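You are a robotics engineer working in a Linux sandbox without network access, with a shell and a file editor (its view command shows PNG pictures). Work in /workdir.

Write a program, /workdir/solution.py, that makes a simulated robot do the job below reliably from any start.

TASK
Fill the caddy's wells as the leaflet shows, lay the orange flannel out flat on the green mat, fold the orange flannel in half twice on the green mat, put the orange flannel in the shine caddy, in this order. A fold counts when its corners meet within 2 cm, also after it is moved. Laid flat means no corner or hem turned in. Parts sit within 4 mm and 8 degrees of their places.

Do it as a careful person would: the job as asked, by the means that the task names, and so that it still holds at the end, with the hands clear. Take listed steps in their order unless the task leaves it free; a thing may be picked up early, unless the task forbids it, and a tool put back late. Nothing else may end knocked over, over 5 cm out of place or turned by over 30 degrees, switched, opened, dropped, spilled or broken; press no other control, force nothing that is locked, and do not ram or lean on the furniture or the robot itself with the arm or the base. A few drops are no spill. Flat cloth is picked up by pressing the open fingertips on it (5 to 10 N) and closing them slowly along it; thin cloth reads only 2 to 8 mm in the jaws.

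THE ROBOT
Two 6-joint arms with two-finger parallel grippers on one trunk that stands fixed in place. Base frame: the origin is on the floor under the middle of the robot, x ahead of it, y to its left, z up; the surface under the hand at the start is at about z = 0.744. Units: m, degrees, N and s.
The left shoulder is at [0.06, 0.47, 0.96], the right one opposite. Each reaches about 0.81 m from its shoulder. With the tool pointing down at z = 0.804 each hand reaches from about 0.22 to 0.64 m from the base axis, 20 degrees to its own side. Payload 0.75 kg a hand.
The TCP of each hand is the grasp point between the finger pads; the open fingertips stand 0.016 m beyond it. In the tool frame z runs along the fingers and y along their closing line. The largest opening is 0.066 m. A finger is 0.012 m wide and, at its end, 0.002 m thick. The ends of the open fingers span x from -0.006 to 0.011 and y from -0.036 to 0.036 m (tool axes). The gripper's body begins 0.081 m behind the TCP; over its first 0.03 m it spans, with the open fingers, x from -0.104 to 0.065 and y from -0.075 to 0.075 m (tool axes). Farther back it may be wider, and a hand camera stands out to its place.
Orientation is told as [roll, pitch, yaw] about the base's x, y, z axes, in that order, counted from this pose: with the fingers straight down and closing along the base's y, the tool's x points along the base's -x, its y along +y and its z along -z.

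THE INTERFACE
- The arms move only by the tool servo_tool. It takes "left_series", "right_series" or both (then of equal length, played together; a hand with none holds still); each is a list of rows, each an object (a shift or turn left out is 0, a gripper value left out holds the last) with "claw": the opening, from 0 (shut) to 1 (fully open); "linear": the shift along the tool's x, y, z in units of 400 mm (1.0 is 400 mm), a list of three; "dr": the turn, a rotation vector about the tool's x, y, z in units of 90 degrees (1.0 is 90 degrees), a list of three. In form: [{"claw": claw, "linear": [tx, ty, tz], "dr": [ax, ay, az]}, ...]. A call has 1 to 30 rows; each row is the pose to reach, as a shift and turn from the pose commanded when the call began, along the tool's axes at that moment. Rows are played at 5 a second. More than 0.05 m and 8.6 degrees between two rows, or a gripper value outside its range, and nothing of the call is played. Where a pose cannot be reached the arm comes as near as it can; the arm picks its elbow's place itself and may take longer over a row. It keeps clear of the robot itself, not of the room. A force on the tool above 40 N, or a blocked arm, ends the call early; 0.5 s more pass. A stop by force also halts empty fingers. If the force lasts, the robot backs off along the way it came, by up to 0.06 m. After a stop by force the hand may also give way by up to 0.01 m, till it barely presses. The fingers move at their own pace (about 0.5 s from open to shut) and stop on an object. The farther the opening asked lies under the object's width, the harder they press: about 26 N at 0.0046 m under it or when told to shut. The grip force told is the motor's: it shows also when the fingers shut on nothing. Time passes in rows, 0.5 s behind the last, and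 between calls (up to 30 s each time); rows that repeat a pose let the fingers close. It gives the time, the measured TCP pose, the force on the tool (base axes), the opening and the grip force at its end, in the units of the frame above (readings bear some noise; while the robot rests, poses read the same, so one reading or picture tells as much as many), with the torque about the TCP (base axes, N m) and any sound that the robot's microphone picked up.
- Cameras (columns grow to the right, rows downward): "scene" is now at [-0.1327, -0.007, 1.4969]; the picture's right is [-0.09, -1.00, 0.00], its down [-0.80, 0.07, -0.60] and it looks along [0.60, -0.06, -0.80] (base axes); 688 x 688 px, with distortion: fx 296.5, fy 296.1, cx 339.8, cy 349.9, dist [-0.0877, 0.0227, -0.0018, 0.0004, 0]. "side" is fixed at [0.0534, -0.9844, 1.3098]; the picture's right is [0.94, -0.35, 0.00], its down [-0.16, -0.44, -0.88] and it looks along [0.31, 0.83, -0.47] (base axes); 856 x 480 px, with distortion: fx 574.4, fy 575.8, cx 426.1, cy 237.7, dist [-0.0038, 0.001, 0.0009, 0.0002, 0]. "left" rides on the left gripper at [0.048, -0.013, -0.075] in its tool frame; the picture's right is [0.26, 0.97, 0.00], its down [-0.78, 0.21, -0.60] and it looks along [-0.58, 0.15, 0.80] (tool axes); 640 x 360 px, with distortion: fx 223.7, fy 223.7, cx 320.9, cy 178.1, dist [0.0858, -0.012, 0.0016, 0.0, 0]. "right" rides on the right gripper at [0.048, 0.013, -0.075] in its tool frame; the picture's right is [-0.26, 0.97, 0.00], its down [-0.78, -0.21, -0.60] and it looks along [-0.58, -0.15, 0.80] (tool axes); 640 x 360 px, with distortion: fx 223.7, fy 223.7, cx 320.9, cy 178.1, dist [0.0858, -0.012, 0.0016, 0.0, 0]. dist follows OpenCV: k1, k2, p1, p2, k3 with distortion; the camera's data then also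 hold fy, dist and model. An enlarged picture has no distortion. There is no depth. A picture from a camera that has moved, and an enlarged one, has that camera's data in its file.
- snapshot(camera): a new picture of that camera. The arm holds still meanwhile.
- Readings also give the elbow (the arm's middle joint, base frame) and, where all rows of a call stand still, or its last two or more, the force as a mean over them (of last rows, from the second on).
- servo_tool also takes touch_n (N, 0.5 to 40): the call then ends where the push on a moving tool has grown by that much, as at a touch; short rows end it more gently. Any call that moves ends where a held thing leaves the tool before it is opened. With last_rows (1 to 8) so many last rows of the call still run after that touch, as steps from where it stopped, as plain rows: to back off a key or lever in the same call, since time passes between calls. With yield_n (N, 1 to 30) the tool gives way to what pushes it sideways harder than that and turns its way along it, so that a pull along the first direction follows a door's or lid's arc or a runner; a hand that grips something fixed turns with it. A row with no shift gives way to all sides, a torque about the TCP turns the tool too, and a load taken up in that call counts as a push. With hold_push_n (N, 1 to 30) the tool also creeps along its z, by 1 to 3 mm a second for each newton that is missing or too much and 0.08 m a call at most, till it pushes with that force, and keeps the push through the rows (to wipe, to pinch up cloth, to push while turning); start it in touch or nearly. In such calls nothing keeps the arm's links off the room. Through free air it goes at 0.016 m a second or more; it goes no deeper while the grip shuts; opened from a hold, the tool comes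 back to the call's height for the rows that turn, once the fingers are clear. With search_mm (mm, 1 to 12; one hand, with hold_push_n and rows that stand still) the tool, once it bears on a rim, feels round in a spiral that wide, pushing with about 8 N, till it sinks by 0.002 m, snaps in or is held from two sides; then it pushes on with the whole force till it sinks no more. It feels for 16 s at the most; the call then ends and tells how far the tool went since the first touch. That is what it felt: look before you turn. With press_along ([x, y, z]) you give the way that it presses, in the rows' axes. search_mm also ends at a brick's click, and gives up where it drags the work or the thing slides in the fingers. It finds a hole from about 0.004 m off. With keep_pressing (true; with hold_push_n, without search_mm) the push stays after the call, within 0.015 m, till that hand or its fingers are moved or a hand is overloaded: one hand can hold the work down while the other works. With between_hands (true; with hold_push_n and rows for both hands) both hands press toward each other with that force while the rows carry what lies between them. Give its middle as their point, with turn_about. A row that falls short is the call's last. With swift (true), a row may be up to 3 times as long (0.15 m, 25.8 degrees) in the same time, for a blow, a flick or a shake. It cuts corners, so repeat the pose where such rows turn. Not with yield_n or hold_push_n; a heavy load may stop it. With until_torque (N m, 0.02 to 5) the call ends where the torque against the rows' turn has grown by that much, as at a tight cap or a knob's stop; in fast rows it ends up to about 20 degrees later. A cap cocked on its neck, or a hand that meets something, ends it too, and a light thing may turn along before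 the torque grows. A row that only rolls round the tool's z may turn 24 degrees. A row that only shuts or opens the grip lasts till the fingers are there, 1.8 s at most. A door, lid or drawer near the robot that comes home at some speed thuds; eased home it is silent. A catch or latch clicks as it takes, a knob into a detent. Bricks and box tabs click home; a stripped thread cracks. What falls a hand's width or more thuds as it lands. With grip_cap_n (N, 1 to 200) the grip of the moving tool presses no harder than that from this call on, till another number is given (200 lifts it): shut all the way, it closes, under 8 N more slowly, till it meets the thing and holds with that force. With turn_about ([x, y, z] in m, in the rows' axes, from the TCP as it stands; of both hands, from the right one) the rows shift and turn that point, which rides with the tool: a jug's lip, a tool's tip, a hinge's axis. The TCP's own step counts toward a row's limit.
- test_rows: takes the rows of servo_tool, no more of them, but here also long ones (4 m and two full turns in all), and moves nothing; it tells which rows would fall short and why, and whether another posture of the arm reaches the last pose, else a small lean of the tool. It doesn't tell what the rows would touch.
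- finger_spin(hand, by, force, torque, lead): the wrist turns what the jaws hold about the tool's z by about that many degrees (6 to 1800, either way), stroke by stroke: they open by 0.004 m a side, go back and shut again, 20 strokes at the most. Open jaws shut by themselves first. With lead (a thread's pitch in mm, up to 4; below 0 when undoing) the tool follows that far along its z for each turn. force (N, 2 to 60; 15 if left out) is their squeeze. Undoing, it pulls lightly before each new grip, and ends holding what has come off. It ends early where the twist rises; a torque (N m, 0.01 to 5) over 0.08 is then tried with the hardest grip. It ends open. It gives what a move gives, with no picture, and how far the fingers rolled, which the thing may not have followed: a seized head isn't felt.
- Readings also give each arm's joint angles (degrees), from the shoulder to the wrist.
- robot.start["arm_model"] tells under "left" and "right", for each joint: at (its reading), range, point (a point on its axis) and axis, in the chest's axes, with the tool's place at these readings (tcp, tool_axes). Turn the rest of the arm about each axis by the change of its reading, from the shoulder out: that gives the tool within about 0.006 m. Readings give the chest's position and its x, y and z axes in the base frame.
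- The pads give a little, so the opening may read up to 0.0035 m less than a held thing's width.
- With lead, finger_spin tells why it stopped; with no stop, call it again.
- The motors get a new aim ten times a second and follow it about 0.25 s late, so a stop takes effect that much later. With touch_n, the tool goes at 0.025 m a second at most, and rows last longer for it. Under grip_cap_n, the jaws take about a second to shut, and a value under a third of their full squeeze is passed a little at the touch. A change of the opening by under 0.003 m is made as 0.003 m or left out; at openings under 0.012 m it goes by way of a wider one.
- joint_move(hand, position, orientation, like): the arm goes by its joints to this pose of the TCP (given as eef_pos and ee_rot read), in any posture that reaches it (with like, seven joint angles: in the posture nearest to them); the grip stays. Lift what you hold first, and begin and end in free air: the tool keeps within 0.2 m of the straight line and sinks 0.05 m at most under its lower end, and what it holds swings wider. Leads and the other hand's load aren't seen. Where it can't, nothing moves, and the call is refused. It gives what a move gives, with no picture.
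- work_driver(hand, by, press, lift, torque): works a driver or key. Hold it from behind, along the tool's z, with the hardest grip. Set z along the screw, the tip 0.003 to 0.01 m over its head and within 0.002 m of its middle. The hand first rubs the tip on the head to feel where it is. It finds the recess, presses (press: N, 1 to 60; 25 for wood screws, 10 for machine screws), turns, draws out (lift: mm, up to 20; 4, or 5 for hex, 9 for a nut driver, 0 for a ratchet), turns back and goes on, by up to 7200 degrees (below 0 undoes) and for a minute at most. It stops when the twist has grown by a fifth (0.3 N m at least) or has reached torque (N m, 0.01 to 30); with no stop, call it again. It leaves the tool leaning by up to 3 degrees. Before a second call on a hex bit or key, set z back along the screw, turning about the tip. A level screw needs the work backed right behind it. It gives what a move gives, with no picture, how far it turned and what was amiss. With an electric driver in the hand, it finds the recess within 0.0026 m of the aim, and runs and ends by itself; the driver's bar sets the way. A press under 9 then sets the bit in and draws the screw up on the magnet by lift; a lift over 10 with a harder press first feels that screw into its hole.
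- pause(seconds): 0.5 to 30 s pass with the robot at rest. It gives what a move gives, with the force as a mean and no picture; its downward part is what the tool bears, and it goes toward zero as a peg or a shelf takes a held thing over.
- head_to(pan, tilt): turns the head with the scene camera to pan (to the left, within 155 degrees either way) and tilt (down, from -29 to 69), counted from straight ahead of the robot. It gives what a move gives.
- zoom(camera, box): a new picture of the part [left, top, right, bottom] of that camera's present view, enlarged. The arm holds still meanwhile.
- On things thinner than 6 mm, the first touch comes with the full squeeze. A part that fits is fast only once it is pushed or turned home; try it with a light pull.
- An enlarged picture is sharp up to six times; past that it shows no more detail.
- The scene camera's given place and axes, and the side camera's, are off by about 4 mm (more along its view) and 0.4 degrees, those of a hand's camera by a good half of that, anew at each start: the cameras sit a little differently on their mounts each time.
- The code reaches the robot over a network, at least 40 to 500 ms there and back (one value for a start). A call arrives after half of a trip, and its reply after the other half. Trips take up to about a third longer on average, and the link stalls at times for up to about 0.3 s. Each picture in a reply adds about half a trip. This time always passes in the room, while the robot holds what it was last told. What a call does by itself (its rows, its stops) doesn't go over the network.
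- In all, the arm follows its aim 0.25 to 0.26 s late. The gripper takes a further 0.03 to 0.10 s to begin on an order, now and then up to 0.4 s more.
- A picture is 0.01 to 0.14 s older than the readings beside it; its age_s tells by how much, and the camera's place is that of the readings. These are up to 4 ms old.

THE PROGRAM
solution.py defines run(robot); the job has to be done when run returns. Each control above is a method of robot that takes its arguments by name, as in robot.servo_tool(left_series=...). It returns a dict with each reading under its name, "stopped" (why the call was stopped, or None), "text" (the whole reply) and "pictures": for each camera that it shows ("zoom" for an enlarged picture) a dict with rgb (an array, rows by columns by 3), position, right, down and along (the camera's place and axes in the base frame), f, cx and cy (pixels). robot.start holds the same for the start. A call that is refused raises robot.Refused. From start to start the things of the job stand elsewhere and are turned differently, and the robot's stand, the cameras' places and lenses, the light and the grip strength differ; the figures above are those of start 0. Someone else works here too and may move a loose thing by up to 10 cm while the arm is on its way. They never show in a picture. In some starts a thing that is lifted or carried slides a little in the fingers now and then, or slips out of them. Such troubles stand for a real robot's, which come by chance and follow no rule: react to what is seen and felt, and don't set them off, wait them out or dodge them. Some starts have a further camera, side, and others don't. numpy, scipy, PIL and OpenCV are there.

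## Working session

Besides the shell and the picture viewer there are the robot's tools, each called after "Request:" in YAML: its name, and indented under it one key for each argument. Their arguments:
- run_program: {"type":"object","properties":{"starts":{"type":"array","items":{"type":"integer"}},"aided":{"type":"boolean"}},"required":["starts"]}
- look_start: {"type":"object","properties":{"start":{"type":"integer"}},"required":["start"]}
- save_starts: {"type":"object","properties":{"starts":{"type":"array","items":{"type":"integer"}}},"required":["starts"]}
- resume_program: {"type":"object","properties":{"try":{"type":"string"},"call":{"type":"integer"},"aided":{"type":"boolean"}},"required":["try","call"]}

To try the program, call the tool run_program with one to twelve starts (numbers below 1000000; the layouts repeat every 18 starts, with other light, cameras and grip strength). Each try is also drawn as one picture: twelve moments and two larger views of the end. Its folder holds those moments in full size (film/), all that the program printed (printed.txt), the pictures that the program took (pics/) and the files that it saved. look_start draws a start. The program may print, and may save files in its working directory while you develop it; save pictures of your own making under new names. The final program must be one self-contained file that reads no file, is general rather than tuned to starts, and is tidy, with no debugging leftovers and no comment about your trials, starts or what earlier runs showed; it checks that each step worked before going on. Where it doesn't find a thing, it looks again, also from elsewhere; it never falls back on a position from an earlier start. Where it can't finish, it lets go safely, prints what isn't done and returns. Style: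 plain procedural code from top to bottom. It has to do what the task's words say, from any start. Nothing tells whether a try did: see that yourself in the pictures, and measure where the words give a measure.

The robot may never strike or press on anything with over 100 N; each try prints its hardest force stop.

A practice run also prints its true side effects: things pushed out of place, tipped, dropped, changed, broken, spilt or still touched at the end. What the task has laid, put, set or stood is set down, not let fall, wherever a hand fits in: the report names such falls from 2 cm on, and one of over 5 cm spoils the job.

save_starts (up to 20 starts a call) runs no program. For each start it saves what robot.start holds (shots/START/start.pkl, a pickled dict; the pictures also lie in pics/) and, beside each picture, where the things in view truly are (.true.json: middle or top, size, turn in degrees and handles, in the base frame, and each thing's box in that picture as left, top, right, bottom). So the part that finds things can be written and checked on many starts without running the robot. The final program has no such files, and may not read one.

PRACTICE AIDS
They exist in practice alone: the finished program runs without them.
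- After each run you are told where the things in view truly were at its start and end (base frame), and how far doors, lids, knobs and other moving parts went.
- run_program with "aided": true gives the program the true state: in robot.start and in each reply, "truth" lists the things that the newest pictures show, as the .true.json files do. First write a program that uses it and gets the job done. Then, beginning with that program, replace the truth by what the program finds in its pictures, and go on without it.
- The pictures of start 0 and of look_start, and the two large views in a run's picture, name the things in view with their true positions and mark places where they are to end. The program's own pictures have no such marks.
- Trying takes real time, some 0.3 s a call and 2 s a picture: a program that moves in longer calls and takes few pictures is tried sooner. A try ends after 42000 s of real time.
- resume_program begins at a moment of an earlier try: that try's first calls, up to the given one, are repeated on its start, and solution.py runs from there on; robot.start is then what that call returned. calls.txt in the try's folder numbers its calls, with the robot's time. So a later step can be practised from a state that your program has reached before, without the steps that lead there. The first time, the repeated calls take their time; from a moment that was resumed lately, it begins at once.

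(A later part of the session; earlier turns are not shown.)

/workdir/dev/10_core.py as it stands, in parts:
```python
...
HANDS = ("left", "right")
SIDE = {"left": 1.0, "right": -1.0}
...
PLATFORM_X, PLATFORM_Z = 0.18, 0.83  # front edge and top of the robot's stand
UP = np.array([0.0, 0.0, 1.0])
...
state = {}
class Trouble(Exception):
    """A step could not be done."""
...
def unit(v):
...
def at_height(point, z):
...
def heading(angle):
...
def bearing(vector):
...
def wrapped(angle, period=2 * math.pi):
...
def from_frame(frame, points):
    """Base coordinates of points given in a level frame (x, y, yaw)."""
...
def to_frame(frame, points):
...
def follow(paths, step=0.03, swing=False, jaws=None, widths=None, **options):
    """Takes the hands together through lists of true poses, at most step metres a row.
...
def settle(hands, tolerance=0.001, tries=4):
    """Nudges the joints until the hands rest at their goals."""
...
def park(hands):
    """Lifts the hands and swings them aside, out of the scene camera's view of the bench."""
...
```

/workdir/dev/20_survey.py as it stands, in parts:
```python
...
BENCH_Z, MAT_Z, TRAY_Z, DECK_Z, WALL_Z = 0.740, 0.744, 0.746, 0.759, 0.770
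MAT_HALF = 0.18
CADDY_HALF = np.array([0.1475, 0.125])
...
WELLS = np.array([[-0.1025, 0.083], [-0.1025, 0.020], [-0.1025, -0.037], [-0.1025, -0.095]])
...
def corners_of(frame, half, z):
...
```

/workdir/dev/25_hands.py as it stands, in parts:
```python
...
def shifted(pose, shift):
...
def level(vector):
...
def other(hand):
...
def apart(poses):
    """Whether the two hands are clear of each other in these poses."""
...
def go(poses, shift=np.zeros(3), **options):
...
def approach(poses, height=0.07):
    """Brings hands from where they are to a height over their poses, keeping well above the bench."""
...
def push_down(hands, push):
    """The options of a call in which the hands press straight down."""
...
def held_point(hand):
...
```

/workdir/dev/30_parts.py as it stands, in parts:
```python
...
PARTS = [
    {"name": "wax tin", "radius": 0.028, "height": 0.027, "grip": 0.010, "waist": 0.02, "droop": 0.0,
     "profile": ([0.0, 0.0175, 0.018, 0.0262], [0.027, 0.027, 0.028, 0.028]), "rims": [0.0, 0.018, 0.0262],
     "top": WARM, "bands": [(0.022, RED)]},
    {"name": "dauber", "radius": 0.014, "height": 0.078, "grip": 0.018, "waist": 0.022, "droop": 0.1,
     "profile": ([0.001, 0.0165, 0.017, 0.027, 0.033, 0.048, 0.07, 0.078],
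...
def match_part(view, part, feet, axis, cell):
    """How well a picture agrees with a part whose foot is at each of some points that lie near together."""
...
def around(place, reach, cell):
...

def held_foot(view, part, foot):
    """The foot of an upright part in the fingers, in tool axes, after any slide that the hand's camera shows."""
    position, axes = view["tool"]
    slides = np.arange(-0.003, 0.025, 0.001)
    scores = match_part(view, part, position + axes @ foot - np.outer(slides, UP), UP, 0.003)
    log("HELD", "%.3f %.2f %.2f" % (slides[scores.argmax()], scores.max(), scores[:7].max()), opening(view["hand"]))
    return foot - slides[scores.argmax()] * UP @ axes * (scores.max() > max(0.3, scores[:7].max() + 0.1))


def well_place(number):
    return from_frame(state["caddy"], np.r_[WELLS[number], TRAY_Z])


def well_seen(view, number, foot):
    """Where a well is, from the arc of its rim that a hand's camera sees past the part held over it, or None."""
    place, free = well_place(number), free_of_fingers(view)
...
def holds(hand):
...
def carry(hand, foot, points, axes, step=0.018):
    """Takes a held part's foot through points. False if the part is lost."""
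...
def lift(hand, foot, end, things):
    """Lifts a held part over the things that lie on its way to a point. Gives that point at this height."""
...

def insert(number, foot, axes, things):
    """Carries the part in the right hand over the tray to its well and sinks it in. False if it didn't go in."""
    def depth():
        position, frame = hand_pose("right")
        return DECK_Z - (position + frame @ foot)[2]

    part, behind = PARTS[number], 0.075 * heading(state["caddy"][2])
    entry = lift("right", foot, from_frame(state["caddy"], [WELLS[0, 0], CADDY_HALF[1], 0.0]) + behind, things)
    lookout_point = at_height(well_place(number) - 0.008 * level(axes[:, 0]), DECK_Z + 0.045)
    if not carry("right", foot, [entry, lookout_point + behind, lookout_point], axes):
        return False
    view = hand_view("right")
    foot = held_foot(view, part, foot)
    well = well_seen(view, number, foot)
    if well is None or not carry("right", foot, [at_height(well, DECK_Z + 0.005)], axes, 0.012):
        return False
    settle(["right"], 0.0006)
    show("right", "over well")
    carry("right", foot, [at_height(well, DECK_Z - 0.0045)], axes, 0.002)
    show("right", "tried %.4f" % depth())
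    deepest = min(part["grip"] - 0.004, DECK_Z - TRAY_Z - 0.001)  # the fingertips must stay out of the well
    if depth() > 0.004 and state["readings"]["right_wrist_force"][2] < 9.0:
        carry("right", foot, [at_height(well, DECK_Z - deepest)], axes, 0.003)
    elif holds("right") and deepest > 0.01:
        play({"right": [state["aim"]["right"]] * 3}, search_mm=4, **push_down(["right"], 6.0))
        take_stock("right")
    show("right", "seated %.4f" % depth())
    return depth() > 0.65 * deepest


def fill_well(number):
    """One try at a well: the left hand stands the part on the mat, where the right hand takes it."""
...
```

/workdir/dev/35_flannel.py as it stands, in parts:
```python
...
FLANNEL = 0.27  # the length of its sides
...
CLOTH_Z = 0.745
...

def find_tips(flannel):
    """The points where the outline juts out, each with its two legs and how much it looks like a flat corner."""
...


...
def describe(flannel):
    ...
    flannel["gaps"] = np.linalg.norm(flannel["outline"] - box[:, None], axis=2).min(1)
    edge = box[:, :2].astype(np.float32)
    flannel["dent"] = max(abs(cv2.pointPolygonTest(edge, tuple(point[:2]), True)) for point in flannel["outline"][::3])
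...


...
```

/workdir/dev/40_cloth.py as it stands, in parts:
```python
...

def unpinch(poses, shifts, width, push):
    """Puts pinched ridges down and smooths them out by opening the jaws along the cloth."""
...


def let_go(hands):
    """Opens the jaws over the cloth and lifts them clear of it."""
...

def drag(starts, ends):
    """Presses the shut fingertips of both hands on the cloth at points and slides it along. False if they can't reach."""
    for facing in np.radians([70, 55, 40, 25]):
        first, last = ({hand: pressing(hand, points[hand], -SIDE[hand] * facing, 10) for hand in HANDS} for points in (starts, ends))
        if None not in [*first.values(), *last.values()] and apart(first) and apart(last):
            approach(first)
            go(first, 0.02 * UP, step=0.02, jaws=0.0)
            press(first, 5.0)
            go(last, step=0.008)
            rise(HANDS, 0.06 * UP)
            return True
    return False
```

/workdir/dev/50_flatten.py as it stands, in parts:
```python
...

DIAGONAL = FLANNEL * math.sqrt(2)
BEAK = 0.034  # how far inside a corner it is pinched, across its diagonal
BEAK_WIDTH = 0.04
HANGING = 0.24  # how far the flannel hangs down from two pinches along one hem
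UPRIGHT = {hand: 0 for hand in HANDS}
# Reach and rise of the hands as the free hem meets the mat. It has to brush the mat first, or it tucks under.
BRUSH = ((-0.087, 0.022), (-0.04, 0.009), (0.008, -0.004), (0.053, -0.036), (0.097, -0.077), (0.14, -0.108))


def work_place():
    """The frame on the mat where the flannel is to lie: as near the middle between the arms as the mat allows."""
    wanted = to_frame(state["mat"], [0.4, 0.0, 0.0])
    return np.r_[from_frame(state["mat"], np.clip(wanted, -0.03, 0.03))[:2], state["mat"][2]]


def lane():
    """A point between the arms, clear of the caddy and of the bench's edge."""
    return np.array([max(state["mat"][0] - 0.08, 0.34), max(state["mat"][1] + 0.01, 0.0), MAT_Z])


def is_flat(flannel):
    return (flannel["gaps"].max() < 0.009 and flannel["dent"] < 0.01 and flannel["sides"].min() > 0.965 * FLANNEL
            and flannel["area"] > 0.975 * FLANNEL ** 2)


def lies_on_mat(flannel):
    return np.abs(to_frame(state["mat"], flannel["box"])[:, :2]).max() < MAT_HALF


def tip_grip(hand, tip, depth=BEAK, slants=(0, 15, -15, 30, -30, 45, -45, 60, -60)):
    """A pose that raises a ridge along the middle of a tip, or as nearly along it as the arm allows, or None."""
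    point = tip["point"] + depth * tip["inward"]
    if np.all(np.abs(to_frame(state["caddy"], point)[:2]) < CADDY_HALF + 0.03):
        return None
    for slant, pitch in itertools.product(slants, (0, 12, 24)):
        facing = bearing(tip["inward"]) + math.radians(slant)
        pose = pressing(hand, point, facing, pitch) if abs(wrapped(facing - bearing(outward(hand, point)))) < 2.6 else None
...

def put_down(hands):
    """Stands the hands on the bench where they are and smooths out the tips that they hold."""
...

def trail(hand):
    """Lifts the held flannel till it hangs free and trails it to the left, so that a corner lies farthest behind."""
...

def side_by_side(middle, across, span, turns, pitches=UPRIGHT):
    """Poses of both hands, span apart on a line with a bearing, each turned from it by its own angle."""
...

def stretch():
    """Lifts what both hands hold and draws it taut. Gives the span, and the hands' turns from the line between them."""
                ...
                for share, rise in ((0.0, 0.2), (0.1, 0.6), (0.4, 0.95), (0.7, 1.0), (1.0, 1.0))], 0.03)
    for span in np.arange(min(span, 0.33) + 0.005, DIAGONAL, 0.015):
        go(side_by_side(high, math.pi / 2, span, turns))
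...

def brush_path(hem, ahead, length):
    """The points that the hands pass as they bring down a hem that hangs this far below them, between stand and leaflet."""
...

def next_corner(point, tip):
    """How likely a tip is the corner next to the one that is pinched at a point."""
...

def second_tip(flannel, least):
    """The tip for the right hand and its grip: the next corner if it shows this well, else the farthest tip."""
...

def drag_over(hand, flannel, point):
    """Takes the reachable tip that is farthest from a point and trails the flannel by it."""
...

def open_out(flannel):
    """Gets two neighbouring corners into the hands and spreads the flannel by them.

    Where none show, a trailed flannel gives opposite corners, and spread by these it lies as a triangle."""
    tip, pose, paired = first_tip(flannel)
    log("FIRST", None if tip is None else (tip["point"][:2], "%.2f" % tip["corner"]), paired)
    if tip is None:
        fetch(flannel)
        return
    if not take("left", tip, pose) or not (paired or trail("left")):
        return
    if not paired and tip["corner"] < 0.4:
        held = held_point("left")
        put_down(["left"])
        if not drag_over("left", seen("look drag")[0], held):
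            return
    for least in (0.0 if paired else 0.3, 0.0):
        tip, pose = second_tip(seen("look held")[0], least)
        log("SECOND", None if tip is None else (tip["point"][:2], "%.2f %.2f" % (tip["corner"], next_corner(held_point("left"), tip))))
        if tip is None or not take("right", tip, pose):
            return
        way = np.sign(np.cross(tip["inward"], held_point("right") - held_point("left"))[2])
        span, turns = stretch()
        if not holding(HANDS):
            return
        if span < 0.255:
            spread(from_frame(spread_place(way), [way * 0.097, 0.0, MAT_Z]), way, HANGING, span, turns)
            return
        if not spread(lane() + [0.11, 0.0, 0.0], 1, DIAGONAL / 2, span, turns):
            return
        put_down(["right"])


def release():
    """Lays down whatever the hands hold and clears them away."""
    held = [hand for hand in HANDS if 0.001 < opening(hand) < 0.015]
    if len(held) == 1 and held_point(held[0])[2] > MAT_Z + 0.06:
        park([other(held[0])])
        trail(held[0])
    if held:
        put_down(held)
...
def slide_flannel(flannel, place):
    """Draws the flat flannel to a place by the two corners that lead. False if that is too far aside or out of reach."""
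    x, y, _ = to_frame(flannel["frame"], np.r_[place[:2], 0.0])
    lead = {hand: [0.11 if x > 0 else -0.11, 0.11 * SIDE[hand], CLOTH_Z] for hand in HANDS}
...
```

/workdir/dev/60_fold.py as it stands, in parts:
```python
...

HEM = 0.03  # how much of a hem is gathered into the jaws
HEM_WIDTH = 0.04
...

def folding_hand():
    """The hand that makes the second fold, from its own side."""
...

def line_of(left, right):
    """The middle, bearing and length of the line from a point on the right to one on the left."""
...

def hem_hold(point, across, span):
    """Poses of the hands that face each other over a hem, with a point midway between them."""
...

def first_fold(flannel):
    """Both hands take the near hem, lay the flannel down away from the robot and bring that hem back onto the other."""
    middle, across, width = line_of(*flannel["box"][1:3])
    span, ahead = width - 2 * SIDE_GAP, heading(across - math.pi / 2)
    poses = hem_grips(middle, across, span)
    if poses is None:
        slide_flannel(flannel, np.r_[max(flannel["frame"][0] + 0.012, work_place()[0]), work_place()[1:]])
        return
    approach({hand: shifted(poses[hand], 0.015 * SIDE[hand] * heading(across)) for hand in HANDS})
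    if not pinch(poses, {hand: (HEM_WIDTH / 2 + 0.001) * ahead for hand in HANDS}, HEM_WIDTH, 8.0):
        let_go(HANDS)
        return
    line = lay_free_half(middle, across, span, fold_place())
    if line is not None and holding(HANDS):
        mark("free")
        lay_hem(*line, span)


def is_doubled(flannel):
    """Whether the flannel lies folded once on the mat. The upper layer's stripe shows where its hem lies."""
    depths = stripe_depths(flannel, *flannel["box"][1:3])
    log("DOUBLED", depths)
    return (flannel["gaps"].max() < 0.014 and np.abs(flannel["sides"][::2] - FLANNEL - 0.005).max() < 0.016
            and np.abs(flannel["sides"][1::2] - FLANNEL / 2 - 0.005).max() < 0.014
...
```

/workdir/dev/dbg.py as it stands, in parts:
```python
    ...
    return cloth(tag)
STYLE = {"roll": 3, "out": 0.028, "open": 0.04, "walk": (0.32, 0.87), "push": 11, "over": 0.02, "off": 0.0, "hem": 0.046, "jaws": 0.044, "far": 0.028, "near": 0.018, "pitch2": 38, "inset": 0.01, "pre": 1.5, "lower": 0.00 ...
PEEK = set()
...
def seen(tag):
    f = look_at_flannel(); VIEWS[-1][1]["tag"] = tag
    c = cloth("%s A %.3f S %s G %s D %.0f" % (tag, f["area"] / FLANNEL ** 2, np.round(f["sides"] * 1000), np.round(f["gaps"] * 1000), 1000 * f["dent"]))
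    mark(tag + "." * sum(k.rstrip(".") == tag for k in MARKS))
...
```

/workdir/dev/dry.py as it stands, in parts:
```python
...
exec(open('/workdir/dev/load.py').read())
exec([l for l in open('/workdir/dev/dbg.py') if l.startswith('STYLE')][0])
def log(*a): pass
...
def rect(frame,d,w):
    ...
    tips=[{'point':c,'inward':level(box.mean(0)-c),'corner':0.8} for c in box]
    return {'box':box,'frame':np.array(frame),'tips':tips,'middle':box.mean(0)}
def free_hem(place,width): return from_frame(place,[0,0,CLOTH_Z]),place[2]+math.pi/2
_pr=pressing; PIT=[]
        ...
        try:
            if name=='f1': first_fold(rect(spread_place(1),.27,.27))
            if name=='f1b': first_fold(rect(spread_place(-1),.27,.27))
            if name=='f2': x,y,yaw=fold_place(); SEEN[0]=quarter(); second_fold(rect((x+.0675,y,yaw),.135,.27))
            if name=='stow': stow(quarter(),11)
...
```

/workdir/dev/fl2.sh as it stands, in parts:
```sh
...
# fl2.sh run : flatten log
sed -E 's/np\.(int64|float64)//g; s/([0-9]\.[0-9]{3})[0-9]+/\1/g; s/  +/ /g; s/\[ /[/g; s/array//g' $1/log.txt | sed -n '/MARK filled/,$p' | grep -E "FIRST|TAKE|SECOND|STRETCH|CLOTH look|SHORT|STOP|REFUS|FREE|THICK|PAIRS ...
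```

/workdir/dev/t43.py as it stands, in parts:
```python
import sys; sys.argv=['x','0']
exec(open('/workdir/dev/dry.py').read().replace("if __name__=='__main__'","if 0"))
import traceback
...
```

```bash
cd /workdir && cp dev/50_flatten.py dev/old_flatten3.py && cp dev/60_fold.py dev/old_fold8.py && python3 - <<'E'
import re
def sub(path, old, new):
    s=open(path).read(); assert s.count(old)==1,(path,old[:50],s.count(old)); open(path,'w').write(s.replace(old,new))
def between(path,a,b,new):
    s=open(path).read(); i=s.index(a); j=s.index(b,i) if b else len(s); open(path,'w').write(s[:i]+new+s[j:])
P='dev/30_parts.py'
between(P,'def held_foot','def well_place','''def held_foot(view, part, foot):
    """The foot of an upright part in the fingers, in tool axes, with any slide or shift that the hand's camera shows."""
    position, axes = view["tool"]
    place = position + axes @ (foot + [0.0, -0.0011, 0.0])
    slides = place - np.outer(np.arange(-0.003, 0.025, 0.001), UP)
    scores = match_part(view, part, slides, UP, 0.003)
    if scores.max() > max(0.3, scores[:7].max() + 0.1):
        place = slides[scores.argmax()]
    near = around(place, 0.003, 0.00025)
    fits = match_part(view, part, near, UP, 0.0005) - 0.03 * (np.linalg.norm(near - place, axis=1) / 0.001) ** 2
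    log("HELD", "%.3f %.2f %.2f" % (0.001 * scores.argmax() - 0.003, scores.max(), fits.max()), np.round(1000 * (near[fits.argmax()] - place) @ axes, 1), opening(view["hand"]))
    return (near[fits.argmax()] - position) @ axes


''')
between(P,'def insert','def fill_well(','''def insert(number, foot, axes, things):
    """Carries the part in the right hand over the tray to its well and sinks it in. False if it didn't go in."""
    def foot_now():
        position, frame = hand_pose("right")
        return position + frame @ foot

    part, behind = PARTS[number], 0.075 * heading(state["caddy"][2])
    entry = lift("right", foot, from_frame(state["caddy"], [WELLS[0, 0], CADDY_HALF[1], 0.0]) + behind, things)
    lookout_point = at_height(well_place(number) - 0.008 * level(axes[:, 0]), DECK_Z + 0.045)
    if not carry("right", foot, [entry, lookout_point + behind, lookout_point], axes):
        return False
    view = hand_view("right")
    foot = held_foot(view, part, foot)
    well = well_seen(view, number, foot)
    if well is None or not carry("right", foot, [at_height(well, DECK_Z + 0.005)], axes, 0.012):
        return False
    settle(["right"], 0.0005, 6)
    show("right", "over well")
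    carry("right", foot, [at_height(well, DECK_Z - 0.0045)], axes, 0.002)
    show("right", "tried %.4f" % (DECK_Z - foot_now()[2]))
    deepest = min(part["grip"] - 0.004, DECK_Z - TRAY_Z - 0.001)  # the fingertips must stay out of the well
    if foot_now()[2] < DECK_Z - 0.004 and state["readings"]["right_wrist_force"][2] < 9.0:
        carry("right", foot, [at_height(well, DECK_Z - deepest)], axes, 0.003)
    elif holds("right") and deepest > 0.01:
        play({"right": [state["aim"]["right"]] * 3}, search_mm=4, **push_down(["right"], 6.0))
        take_stock("right")
    show("right", "seated %.4f" % (DECK_Z - foot_now()[2]))
    return foot_now()[2] < DECK_Z - 0.65 * deepest and np.linalg.norm((foot_now() - well)[:2]) < 0.007


''')
P='dev/35_flannel.py'
sub(P,'''def find_tips(flannel):''','''def dent_depths(flannel, start, end):
    """How far to the left of a line the flannel begins, at a hundred places along it."""
    depths = np.arange(-0.02, 0.08, CELL)
    lines = np.linspace(start, end, 100)[:, None] + depths[:, None] * np.cross(UP, unit(end - start))
    return depths[((mapped(flannel, "mask", lines) > 0.5) | (depths == depths[-1])).argmax(1)]


def find_tips(flannel):''')
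between(P,'    edge = box[:, :2]','    flannel["frame"]','''    flannel["dents"] = np.array([dent_depths(flannel, box[k], box[(k + 1) % 4]) for k in range(4)])
    flannel["tucks"] = FIRST_STRIPE - np.array([stripe_depths(flannel, box[k], box[(k + 1) % 4]) for k in range(4)])
''')
P='dev/40_cloth.py'
between(P,'def unpinch','def let_go','')
between(P,'def drag(',None,'''def drag(starts, ends):
    """Presses the shut fingertips of both hands on the cloth at two points and slides it. False if they can't reach."""
    for hands, facing in itertools.product((HANDS, HANDS[::-1]), np.radians([70, 55, 40, 25, 10])):
        first, last = ({hand: pressing(hand, point, -SIDE[hand] * facing, 10) for hand, point in zip(hands, points)}
                       for points in (starts, ends))
        if None not in [*first.values(), *last.values()] and apart(first) and apart(last):
            approach(first)
            go(first, 0.02 * UP, step=0.02, jaws=0.0)
            press(first, 5.0)
            go(last, step=0.008)
            rise(HANDS, 0.06 * UP)
            return True
    return False


def slide_flannel(flannel, place):
    """Draws the open flannel to a place by the two corners that lead. False if the hands can't do that."""
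    corners = corners_of((0.0, 0.0, 0.0), (0.105, 0.105), CLOTH_Z)
    lead = corners[np.argsort(corners @ to_frame(flannel["frame"], np.r_[place[:2], 0.0]))[2:]]
    lead = lead[np.argsort(-lead[:, 1])]
    return drag(from_frame(flannel["frame"], lead), from_frame(place, lead))


def side_by_side(middle, across, span, turns, pitch=0):
    """Poses of both hands, span apart on a line with a bearing, each turned from it by its own angle."""
    for least in range(0, 50, 6):
        poses = {hand: carrying(hand, middle + SIDE[hand] * span / 2 * heading(across), across + turns[hand],
                                pitch * heading(across + turns[hand]), least) for hand in HANDS}
        if apart(poses):
            break
    return poses


def follow_all(poses, step):
    follow({hand: [pair[hand] for pair in poses] for hand in poses[0]}, step=step)
''')
open('dev/45_hems.py','w').write('''

# ---------------------------------------------------------------- holding the flannel by a hem

HEM = 0.03  # how much of a hem is gathered into the jaws
HEM_WIDTH = 0.04
SIDE_GAP = 0.018  # how far from its ends both hands pinch a hem
HANGING = 0.24  # how far the flannel hangs down from them
FACE_TO_FACE = {"left": math.pi, "right": 0.0}
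NEAR, FAR = -1, 1
# Reach and rise of the hands as the free hem meets the mat. It has to brush the mat first, or it tucks under.
BRUSH = ((-0.087, 0.042), (-0.087, 0.022), (-0.04, 0.009), (0.008, -0.004), (0.053, -0.036), (0.097, -0.077), (0.14, -0.108))


def line_of(left, right):
    """The middle, bearing and length of the line from a point on the right to one on the left."""
    return (left + right) / 2, bearing(left - right), np.linalg.norm((left - right)[:2])


def flaw(flannel, hem):
    """How much is turned in along the near or the far hem and at its two corners."""
    k, tucks = 2 + hem, flannel["tucks"]
    return max(np.abs(flannel["dents"][k, 3:-3]).max(), *flannel["gaps"][[k, (k + 1) % 4]], *tucks[k], tucks[k - 1, -1],
               tucks[(k + 1) % 4, 0])


def hem_line(flannel, hem):
    """The line between the two places on the near or the far hem that lie nearest to its ends in a single layer."""
    k, ends = 2 + hem, []
    corners, dents = flannel["box"][[k, (k + 1) % 4]], flannel["dents"][k]
    inward, spacing = np.cross(UP, unit(corners[1] - corners[0])), np.linalg.norm(corners[1] - corners[0]) / 99
    for order, tuck in ((1, flannel["tucks"][k - 1, -1]), (-1, flannel["tucks"][(k + 1) % 4, 0])):
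        missing = max(np.argmax(np.abs(dents[::order]) < 0.008) * spacing, tuck)
        index = round((SIDE_GAP + min(missing, 0.05) * (missing > 0.009)) / spacing)
        ends.append(np.linspace(*corners[::order], 100)[index] + np.median(dents[::order][index - 2:index + 3]) * inward)
    return line_of(*ends[::-hem])


def hem_hold(point, across, span):
    """Poses of the hands that face each other over a hem, with a point midway between them."""
    return side_by_side(point, across, span, FACE_TO_FACE, 14)


def hem_grips(hem, middle, across, span):
    """Poses with the open jaws astride both ends of a line on a hem, or None if the hands have no room there."""
    inside = middle - hem * (HEM - HEM_WIDTH / 2) * heading(across - math.pi / 2)
    for pitch in (14, 22, 30):
        poses = {hand: pressing(hand, inside + SIDE[hand] * span / 2 * heading(across), across + FACE_TO_FACE[hand], pitch)
                 for hand in HANDS}
        if None not in poses.values() and apart(poses):
            return poses
    return None


def brush_path(place, way, length):
    """The points that the hands pass, between stand and leaflet, as they land a hem this far below them at a place."""
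    points = from_frame(place, [[way * reach, 0.0, MAT_Z + length + rise] for reach, rise in BRUSH])
    points[:, 0] = np.clip(points[:, 0], PLATFORM_X + 0.025, min(state["mat"][0] + MAT_HALF - 0.01, 0.65))
    return points


def lift_by_hem(hem, line, start, yaw):
    """Both hands pinch a hem at the ends of a line, peel the flannel off and carry it to a point. False if they missed."""
    (middle, across, span), poses = line, hem_grips(hem, *line)
    inward = -hem * heading(across - math.pi / 2)
    approach({hand: shifted(poses[hand], 0.015 * SIDE[hand] * heading(across)) for hand in HANDS})
    if not pinch(poses, {hand: (HEM_WIDTH / 2 + 0.001) * inward for hand in HANDS}, HEM_WIDTH, 8.0):
        let_go(HANDS)
        return False
    log("HEM", hem, "%.3f" % span, ["%.4f" % thickness(hand) for hand in HANDS])
    peeled = at_height(middle + 0.11 * inward, start[2])
    follow_all([hem_hold(at_height(peeled, MAT_Z + 0.18), across, span)]
               + [hem_hold(peeled + share * (start - peeled), across + share * wrapped(yaw + math.pi / 2 - across), span)
                  for share in np.linspace(0, 1, 5)], 0.025)
    return holding(HANDS)


def land_hem(points, yaw, span):
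    """Takes the hands, with the flannel hanging from them, slowly to the first two points and briskly along the rest."""
    path = [hem_hold(point, yaw + math.pi / 2, span) for point in points]
    follow_all(path[:2], 0.025)
    peek(HANDS, "hang")
    follow_all(path[2:], 0.06)


def lay_hem(hem, middle, across, span):
    """Brings the near or far hem in the hands down to a line and lets it spring open there."""
    def over(short, height):
        return hem_hold(at_height(middle - hem * short * heading(across - math.pi / 2), MAT_Z + height), across, span)

    follow_all([over(0.1, 0.07), over(0.065, 0.042), over(0.038, 0.028), over(0.018, 0.018)], 0.014)
    settle(HANDS, 0.001, 2)
    go(over(0.018 - HEM_WIDTH / 2, 0.018), step=0.004, jaws=HEM_WIDTH)
    go(over(0.018 - HEM_WIDTH / 2, 0.08), step=0.02)


def hem_place(place, hem):
    """The frame at the middle of the near or far hem of a flannel that lies flat at a place."""
    return np.r_[from_frame(place, [hem * FLANNEL / 2, 0.0, 0.0])[:2], place[2]]


def lay_out(hem, span, place):
    """Lays the flannel, which hangs by its near or far hem, flat at a place."""
    land_hem(brush_path(hem_place(place, -hem), hem, HANGING), place[2], span)
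    lay_hem(hem, hem_place(place, hem), place[2] + math.pi / 2, span)
''')
P='dev/50_flatten.py'
between(P,'DIAGONAL =','def tip_grip','''DIAGONAL = FLANNEL * math.sqrt(2)
BEAK = 0.034  # how far inside a corner it is pinched, across its diagonal
BEAK_WIDTH = 0.04


def work_place():
    """The frame on the mat where the flannel is to lie: as near the middle between the arms as the mat allows."""
    wanted = to_frame(state["mat"], [0.4, 0.0, 0.0])
    return np.r_[from_frame(state["mat"], np.clip(wanted, -0.03, (0.042, 0.03, 0.0)))[:2], state["mat"][2]]


def handy_place():
    """The work place, or a frame beside it if the hands can't reach the far hem there."""
    x, y, yaw = work_place()
    return np.array([x, y, yaw] if x < 0.425 else [0.445, 0.0, yaw])


def lane():
    """A point between the arms, clear of the caddy and of the bench's edge."""
    return np.array([max(state["mat"][0] - 0.08, 0.34), max(state["mat"][1] + 0.01, 0.0), MAT_Z])


def is_open(flannel):
    return flannel["area"] > 0.78 * FLANNEL ** 2 and np.abs(flannel["sides"] - FLANNEL + 0.015).max() < 0.055


def is_flat(flannel):
    return (max(flaw(flannel, NEAR), flaw(flannel, FAR), np.abs(flannel["dents"][:, 3:-3]).max()) < 0.009
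            and flannel["sides"].min() > 0.965 * FLANNEL and flannel["area"] > 0.99 * FLANNEL ** 2)


def lies_on_mat(flannel):
    return np.abs(to_frame(state["mat"], flannel["box"])[:, :2]).max() < MAT_HALF + 0.005


''')
between(P,'def put_down','def trail','')
between(P,'def side_by_side','def stretch','')
sub(P,'np.arange(min(span, 0.33) + 0.005, DIAGONAL, 0.015)','np.arange(min(span, 0.3) + 0.005, 0.335, 0.015)')
between(P,'def brush_path','def next_corner','''def spread(length, span, turns):
    """Brings forward what hangs about this long from both hands, so that its lower edge brushes the mat and trails."""
    end = min(state["mat"][0] + MAT_HALF - 0.025, 0.32 + length)
    stages = [(PLATFORM_X + 0.025, length + 0.05), (PLATFORM_X + 0.025, length + 0.025), (end - length + 0.09, length - 0.04),
              (end - 0.06, 0.055), (end - 0.02, 0.025), (end, 0.012)]
    follow_all([side_by_side(np.array([x, lane()[1], MAT_Z + height]), state["mat"][2] + math.pi / 2, span, turns)
                for x, height in stages], 0.03)
    return holding(HANDS)


''')
between(P,'def second_tip','def drag_over','''def off_centre(flannel, tip):
    """The tip, moved along one of its hems if the flannel lies there."""
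    for aside in np.outer([0.028, -0.028], np.cross(UP, tip["inward"])):
        point = tip["point"] + 0.023 * tip["inward"] + aside
        if mapped(flannel, "mask", [point + BEAK * tip["inward"] + 0.6 * aside])[0] > 0.5:
            return dict(tip, point=point, corner=0.0)
    return tip


def second_tip(flannel, least):
    """The tip for the right hand and its grip: the next corner if it shows this well, else a place by the farthest tip."""
    point = held_point("left")
    tips = [tip if next_corner(point, tip) > least else off_centre(flannel, tip) for tip in flannel["tips"]]
    options = [(tip, tip_grip("right", tip)) for tip in tips if tip["point"][1] < point[1] - 0.06]
    return max([option for option in options if option[1] is not None], default=(None, None), key=lambda option: (
        max(next_corner(point, option[0]), least), np.linalg.norm(option[0]["point"] + BEAK * option[0]["inward"] - point)))


''')
between(P,'def open_out',None,'''def open_out(flannel):
    """Gets two neighbouring corners into the hands and spreads the flannel by them.

    Where none show, the two ends of the trailed flannel spread it as a skew triangle, whose apex is such a corner."""
    tip, pose, paired = first_tip(flannel)
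    log("FIRST", None if tip is None else (tip["point"][:2], "%.2f" % tip["corner"]), paired)
    if tip is None:
        fetch(flannel)
        return
    if not take("left", tip, pose) or not (paired or trail("left")):
        return
    if not paired and (tip["corner"] < 0.4 or second_tip(seen("look trailed")[0], 0.3)[0] is None):
        held = held_point("left")
        release()
        if not drag_over("left", seen("look drag")[0], held):
            return
    for least in (0.0 if paired else 0.3, 0.0):
        tip, pose = second_tip(seen("look held")[0], least)
        log("SECOND", None if tip is None else (tip["point"][:2], "%.2f %.2f" % (tip["corner"], next_corner(held_point("left"), tip))))
        if tip is None or not take("right", tip, pose):
            return
        span, turns = stretch()
        if not holding(HANDS):
            return
        if span < 0.25:
            spread(HANGING + 0.005, span, turns)
            return
        if not spread(DIAGONAL / 2, 0.94 * span, turns):
            return
        let_go(["right"])
        park(["right"])


def release():
    """Lays down whatever the hands hold and clears them away."""
    held = [hand for hand in HANDS if 0.001 < opening(hand) < 0.015]
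    if len(held) == 1 and held_point(held[0])[2] > MAT_Z + 0.06:
        park([other(held[0])])
        trail(held[0])
    if held:
        let_go(held)
    park(HANDS)


def smooth(flannel):
    """Lifts the open flannel by its better hem, so that the rest hangs out, and lays it down again. False if it can't."""
    hem = NEAR if flaw(flannel, NEAR) < max(flaw(flannel, FAR), 0.008) else FAR
    line, place = hem_line(flannel, hem), work_place() if hem == NEAR else handy_place()
    log("SMOOTH", hem, "%.3f %.3f" % (flaw(flannel, NEAR), flaw(flannel, FAR)), line)
    if hem_grips(hem, *line) is None:
        place = handy_place() - [0.008 * hem, 0.0, 0.0]
        log("SLIDE", flannel["frame"], place)
        return np.abs(flannel["frame"] - place)[:2].max() > 0.006 and slide_flannel(flannel, place)
    if lift_by_hem(hem, line, brush_path(hem_place(place, -hem), hem, HANGING)[0], place[2]):
        lay_out(hem, line[2], place)
    return True


def lay_flat():
    """Works on the flannel until it lies flat on the mat, and gives its map."""
    state["slant"] = {hand: 0.0 for hand in HANDS}
    for count in range(STYLE["rounds"]):
        flannel = seen("look round%d" % count)[0]
        if is_flat(flannel) and lies_on_mat(flannel):
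            return flannel
        near_by = np.abs(flannel["frame"] - work_place())[1] < 0.04
        if not (is_flat(flannel) and near_by and slide_flannel(flannel, work_place()) or is_open(flannel) and smooth(flannel)):
            open_out(flannel)
        release()
    raise Trouble("the flannel would not lie flat")
''')
P='dev/60_fold.py'
between(P,'HEM = 0.03','def folding_hand','')
between(P,'def line_of','def free_hem','')
between(P,'def hem_hold','def is_doubled','''def first_fold(flannel):
    """Both hands take the near hem, lay the flannel down away from the robot and bring that hem back onto the other."""
    line, place = hem_line(flannel, NEAR), fold_place()
    start, span = brush_path(place, FAR, HANGING)[0], line[2]
    if hem_grips(NEAR, *line) is None:
        slide_flannel(flannel, np.r_[max(flannel["frame"][0] + 0.012, work_place()[0]), work_place()[1:]])
        return
    if not lift_by_hem(NEAR, line, start, place[2]):
        return
    for lower in (0.0, 0.007, -0.005, 0.014):
        land_hem([*brush_path(place, FAR, HANGING - lower), from_frame(place, [0.18, 0.0, MAT_Z + 0.108])], place[2], span)
        free = free_hem(place, span + 2 * SIDE_GAP)
        if not holding(HANDS):
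            return
        if free is not None:
            mark("free")
            lay_hem(NEAR, *free, span)
            return
        go(hem_hold(from_frame(place, [0.09, 0.0, start[2]]), place[2] + math.pi / 2, span))
    lay_out(NEAR, span, work_place())


''')
sub('dev/dbg.py','''G %s D %.0f" % (tag, f["area"] / FLANNEL ** 2, np.round(f["sides"] * 1000), np.round(f["gaps"] * 1000), 1000 * f["dent"]))''','''G %s N %.0f F %.0f" % (tag, f["area"] / FLANNEL ** 2, np.round(f["sides"] * 1000), np.round(f["gaps"] * 1000), 1000 * flaw(f, NEAR), 1000 * flaw(f, FAR)))''')
sub('dev/dbg.py','"rounds": 6','"rounds": 9')
P='dev/dry.py'
sub(P,"return {'box':box,","return {'dents':np.zeros((4,100)),'tucks':np.zeros((4,3)),'gaps':np.zeros(4),'box':box,")
between(P,"            if name=='f1':","            if name=='f2'",'''            if name=='f1': first_fold(rect(work_place(),.27,.27))
            if name=='near': smooth(rect(handy_place(),.27,.27))
            if name in('far','farw'): f=rect(handy_place() if name=='far' else work_place(),.27,.27); f['gaps'][1]=.02; smooth(f)
''')
E
sed -i 's/"FIRST|TAKE/"SMOOTH|SLIDE|HEM |FIRST|TAKE/' dev/fl2.sh; python3 dev/dry.py 0 f1 near far farw pair | cut -c1-200
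```

```text
f1  0 [14, 14, 14, 14]  l q2< 66 q4  -11..  0 q5  37.. 92 q6   -0.. 49 j  8 x0.224 r q2< 41 q4   -0.. 30 q5  20.. 89 q6  -76..  0 j 10 x0.224 short 0 clash 0
f1  1 [14, 14, 14, 14]  l q2< 66 q4  -12..  0 q5  43.. 96 q6   -0.. 51 j 12 x0.241 r q2< 44 q4   -0.. 25 q5  27.. 89 q6  -77..  0 j 10 x0.242 short 0 clash 0
f1  2 [14, 14, 14, 14]  l q2< 66 q4  -11..  0 q5  38.. 95 q6   -0.. 49 j 10 x0.224 r q2< 41 q4   -0.. 29 q5  22.. 89 q6  -76..  0 j 10 x0.224 short 0 clash 0
f1  3 [14, 14, 14, 14]  l q2< 64 q4  -14..  0 q5  33.. 89 q6   -0.. 51 j 14 x0.224 r q2< 44 q4   -0.. 24 q5  24.. 89 q6  -69..  0 j  9 x0.224 short 0 clash 0
f1  6 [14, 14, 14, 14]  l q2< 62 q4  -18..  0 q5  28.. 89 q6   -0.. 54 j 13 x0.224 r q2< 45 q4   -0.. 22 q5  27.. 89 q6  -67..  0 j 10 x0.224 short 0 clash 0
f1 11 [14, 14, 14, 14]  l q2< 47 q4  -20..  0 q5  28.. 89 q6   -0.. 65 j 10 x0.224 r q2< 58 q4   -0.. 18 q5  28.. 89 q6  -55..  0 j 12 x0.224 short 0 clash 0
f1  5 [14, 14, 14, 14]  l q2< 44 q4  -23..  0 q5  25.. 89 q6   -0.. 69 j  9 x0.224 r q2< 64 q4   -0.. 16 q5  31.. 89 q6  -51..  0 j 14 x0.224 short 0 clash 0
f1 12 [14, 14, 14, 14]  l q2< 64 q4  -14..  0 q5  31.. 89 q6   -0.. 51 j 14 x0.224 r q2< 44 q4   -0.. 24 q5  23.. 89 q6  -69..  0 j  9 x0.224 short 0 clash 0
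f1 14 [14, 14, 14, 14]  l q2< 44 q4  -23..  0 q5  23.. 89 q6   -0.. 69 j  9 x0.224 r q2< 64 q4   -0.. 15 q5  28.. 89 q6  -51..  0 j 14 x0.224 short 0 clash 0
f1 16 [14, 14, 14, 14]  l q2< 50 q4  -20..  0 q5  31.. 89 q6   -0.. 65 j 10 x0.241 r q2< 62 q4   -0.. 18 q5  33.. 89 q6  -58..  0 j 14 x0.241 short 0 clash 0
near  0 [14, 14, 14, 14]  l q2< 58 q4  -14..  0 q5  37.. 92 q6   -0.. 55 j 10 x0.223 r q2< 52 q4   -0.. 30 q5  20.. 96 q6  -76..  0 j 11 x0.264 short 0 clash 0
near  1 [14, 14, 14, 14]  l q2< 63 q4  -22..  0 q5  30.. 95 q6   -0.. 67 j 12 x0.261 r q2< 55 q4   -0.. 24 q5  28.. 94 q6  -75..  0 j 12 x0.278 short 0 clash 0
near  2 [14, 14, 14, 14]  l q2< 61 q4  -17..  0 q5  38.. 95 q6   -0.. 60 j 13 x0.233 r q2< 53 q4   -0.. 29 q5  22.. 95 q6  -76..  0 j 12 x0.279 short 0 clash 0
near  3 [14, 14, 14, 14]  l q2< 58 q4  -16..  0 q5  33.. 92 q6   -0.. 61 j 15 x0.249 r q2< 54 q4   -0.. 24 q5  24.. 94 q6  -67..  0 j 16 x0.278 short 0 clash 0
near  6 [14, 14, 14, 14]  l q2< 56 q4  -18..  0 q5  28.. 93 q6   -0.. 64 j 12 x0.269 r q2< 55 q4   -0.. 19 q5  27.. 96 q6  -64..  0 j 11 x0.273 short 0 clash 0
near 11 [14, 14, 14, 14]  l q2< 55 q4  -18..  0 q5  28.. 92 q6   -0.. 64 j 11 x0.271 r q2< 55 q4   -0.. 18 q5  28.. 92 q6  -64..  0 j 11 x0.271 short 0 clash 0
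near  5 [14, 14, 14, 14]  l q2< 54 q4  -22..  0 q5  25.. 96 q6   -0.. 66 j 15 x0.278 r q2< 56 q4   -0.. 16 q5  31.. 93 q6  -62..  0 j 14 x0.257 short 0 clash 0
near 12 [14, 14, 14, 14]  l q2< 56 q4  -14..  0 q5  31.. 92 q6   -0.. 57 j 16 x0.239 r q2< 53 q4   -0.. 24 q5  23.. 98 q6  -64..  0 j 13 x0.264 short 0 clash 0
near 14 [14, 14, 14, 14]  l q2< 50 q4  -24..  0 q5  23.. 95 q6   -0.. 60 j 13 x0.250 r q2< 54 q4   -0.. 18 q5  28.. 92 q6  -53..  0 j 11 x0.237 short 0 clash 0
near 16 [14, 14, 14, 14]  l q2< 58 q4  -18..  0 q5  31.. 95 q6   -0.. 68 j 13 x0.278 r q2< 58 q4   -0.. 18 q5  31.. 95 q6  -68..  0 j 13 x0.278 short 0 clash 0
far  0 [38, 14, 38, 14]  l q2< 75 q4  -44..  0 q5  46.. 91 q6   -0.. 81 j 12 x0.203 r q2< 58 q4   -0.. 17 q5  47.. 89 q6  -77..  0 j  7 x0.204 short 0 clash 0
far  1 [24, 24, 24, 24]  l q2< 74 q4  -26..  0 q5  56.. 93 q6   -0.. 74 j 12 x0.222 r q2< 74 q4   -0.. 26 q5  56.. 93 q6  -74..  0 j 12 x0.222 short 0 clash 0
far  2 [10, 10, 10, 10]  l q2< 56 q4   -0..  6 q5  46.. 89 q6  -28..  0 j  6 x0.243 r q2< 34 q4   -4..  0 q5  21.. 89 q6   -0.. 12 j  8 x0.278 short 0 clash 0
far  3 [26, 14, 26, 14]  l q2< 74 q4  -27..  0 q5  53.. 96 q6   -0.. 70 j 11 x0.203 r q2< 64 q4   -0.. 16 q5  51.. 89 q6  -70..  0 j  7 x0.204 short 0 clash 0
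far  6 [14, 14, 14, 14]  l q2< 72 q4  -14..  0 q5  55.. 89 q6   -0.. 63 j 12 x0.204 r q2< 70 q4   -0.. 14 q5  54.. 89 q6  -64..  0 j 11 x0.204 short 0 clash 0
far 11 [14, 14, 14, 14]  l q2< 71 q4  -14..  0 q5  54.. 89 q6   -0.. 63 j 12 x0.204 r q2< 71 q4   -0.. 14 q5  54.. 89 q6  -63..  0 j 12 x0.204 short 0 clash 0
far  5 [14, 18, 14, 18]  l q2< 66 q4  -15..  0 q5  52.. 89 q6   -0.. 68 j  8 x0.204 r q2< 74 q4   -0.. 17 q5  57.. 92 q6  -63..  0 j 12 x0.204 short 0 clash 0
far 12 [18, 14, 18, 14]  l q2< 74 q4  -17..  0 q5  57.. 92 q6   -0.. 60 j 12 x0.203 r q2< 61 q4   -0.. 16 q5  49.. 89 q6  -70..  0 j  7 x0.204 short 0 clash 0
far 14 [10, 10, 10, 10]  l q2< 38 q4   -0..  7 q5  26.. 89 q6  -25..  0 j  9 x0.273 r q2< 45 q4   -7..  0 q5  35.. 89 q6   -0.. 29 j  8 x0.251 short 0 clash 0
far 16 [24, 24, 24, 24]  l q2< 74 q4  -26..  0 q5  56.. 93 q6   -0.. 74 j 12 x0.222 r q2< 74 q4   -0.. 26 q5  56.. 93 q6  -74..  0 j 12 x0.222 short 0 clash 0
farw  0 [38, 14, 38, 14]  l q2< 75 q4  -44..  0 q5  46.. 91 q6   -0.. 81 j 12 x0.203 r q2< 58 q4   -0.. 17 q5  47.. 89 q6  -77..  0 j  7 x0.204 short 0 clash 0
farw  1 [38, 10, 10, 18]  l q2< 74 q4  -19..  0 q5  29.. 89 q6   -0.. 29 j 11 x0.278 r q2< 72 q4   -4..  0 q5  49.. 89 q6   -0.. 13 j 12 x0.230 short 0 clash 0
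farw  2 [10, 10, 10, 10]  l q2< 56 q4   -0..  6 q5  46.. 89 q6  -28..  0 j  6 x0.243 r q2< 34 q4   -4..  0 q5  21.. 89 q6   -0.. 12 j  8 x0.278 short 0 clash 0
farw  3 [26, 14, 26, 14]  l q2< 74 q4  -27..  0 q5  53.. 96 q6   -0.. 70 j 11 x0.203 r q2< 64 q4   -0.. 16 q5  51.. 89 q6  -70..  0 j  7 x0.204 short 0 clash 0
farw  6 [14, 14, 14, 14]  l q2< 72 q4  -14..  0 q5  55.. 89 q6   -0.. 63 j 12 x0.204 r q2< 70 q4   -0.. 14 q5  54.. 89 q6  -64..  0 j 11 x0.204 short 0 clash 0
farw 11 [14, 14, 14, 14]  l q2< 71 q4  -14..  0 q5  54.. 89 q6   -0.. 63 j 12 x0.204 r q2< 71 q4   -0.. 14 q5  54.. 89 q6  -63..  0 j 12 x0.204 short 0 clash 0
farw  5 [14, 18, 14, 18]  l q2< 66 q4  -15..  0 q5  52.. 89 q6   -0.. 68 j  8 x0.204 r q2< 74 q4   -0.. 17 q5  57.. 92 q6  -63..  0 j 12 x0.204 short 0 clash 0
farw 12 [18, 14, 18, 14]  l q2< 74 q4  -17..  0 q5  57.. 92 q6   -0.. 60 j 12 x0.203 r q2< 61 q4   -0.. 16 q5  49.. 89 q6  -70..  0 j  7 x0.204 short 0 clash 0
farw 14 [10, 10, 10, 10]  l q2< 38 q4   -0..  7 q5  26.. 89 q6  -25..  0 j  9 x0.273 r q2< 45 q4   -7..  0 q5  35.. 89 q6   -0.. 29 j  8 x0.251 short 0 clash 0
farw 16 [10, 10, 10, 10]  l q2< 47 q4   -0..  4 q5  34.. 89 q6  -18..  0 j  8 x0.278 r q2< 47 q4   -4..  0 q5  34.. 89 q6   -0.. 18 j  8 x0.278 short 0 clash 0
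pair  0 [None, None, None, -14]  l q2< 65 q4   -0..  0 q5  35..103 q6  -27.. 10 j 10 x0.206 r q2< 73 q4  -24..  0 q5  12..104 q6 -142.. 35 j 13 x0.200 short 0 clash 0
pair  1 [None, None, None, -14]  l q2< 65 q4   -0..  0 q5  34..108 q6  -27.. 10 j 10 x0.206 r q2< 73 q4  -25..  0 q5  12..106 q6 -142.. 36 j 13 x0.200 short 0 clash 0
pair  2 [None, None, None, -14]  l q2< 65 q4   -0..  0 q5  35..105 q6  -27.. 10 j 10 x0.206 r q2< 73 q4  -24..  0 q5  12..108 q6 -142.. 35 j 14 x0.200 short 0 clash 0
pair  3 [None, None, None, -14]  l q2< 65 q4   -0..  0 q5  35..105 q6  -27.. 10 j 10 x0.206 r q2< 73 q4  -24..  0 q5  12..108 q6 -142.. 35 j 14 x0.200 short 0 clash 0
pair  6 [None, None, None, -14]  l q2< 65 q4   -0..  0 q5  35..105 q6  -27.. 10 j 10 x0.206 r q2< 73 q4  -24..  0 q5  12..108 q6 -142.. 35 j 14 x0.200 short 0 clash 0
pair 11 [None, None, None, -14]  l q2< 62 q4   -0..  0 q5  35..100 q6  -24.. 12 j  9 x0.206 r q2< 73 q4  -24..  0 q5  12..105 q6 -139.. 35 j 13 x0.200 short 0 clash 0
pair  5 [None, None, None, -14]  l q2< 57 q4   -0..  0 q5  35.. 94 q6  -19.. 17 j  8 x0.206 r q2< 73 q4  -24..  0 q5  12..108 q6 -135.. 35 j 14 x0.199 short 0 clash 0
pair 12 [None, None, None, -14]  l q2< 65 q4   -0..  0 q5  35..103 q6  -27.. 10 j 10 x0.206 r q2< 73 q4  -24..  0 q5  12..104 q6 -142.. 35 j 13 x0.200 short 0 clash 0
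pair 14 [None, None, None, -14]  l q2< 51 q4   -0..  0 q5  35.. 92 q6  -19.. 16 j  9 x0.206 r q2< 73 q4  -24..  0 q5  12..105 q6 -132.. 35 j 13 x0.199 short 0 clash 0
pair 16 [None, None, None, -14]  l q2< 62 q4   -0..  0 q5  34..104 q6  -24.. 12 j  9 x0.206 r q2< 73 q4  -25..  0 q5  12..108 q6 -139.. 36 j 13 x0.200 short 0 clash 0
```

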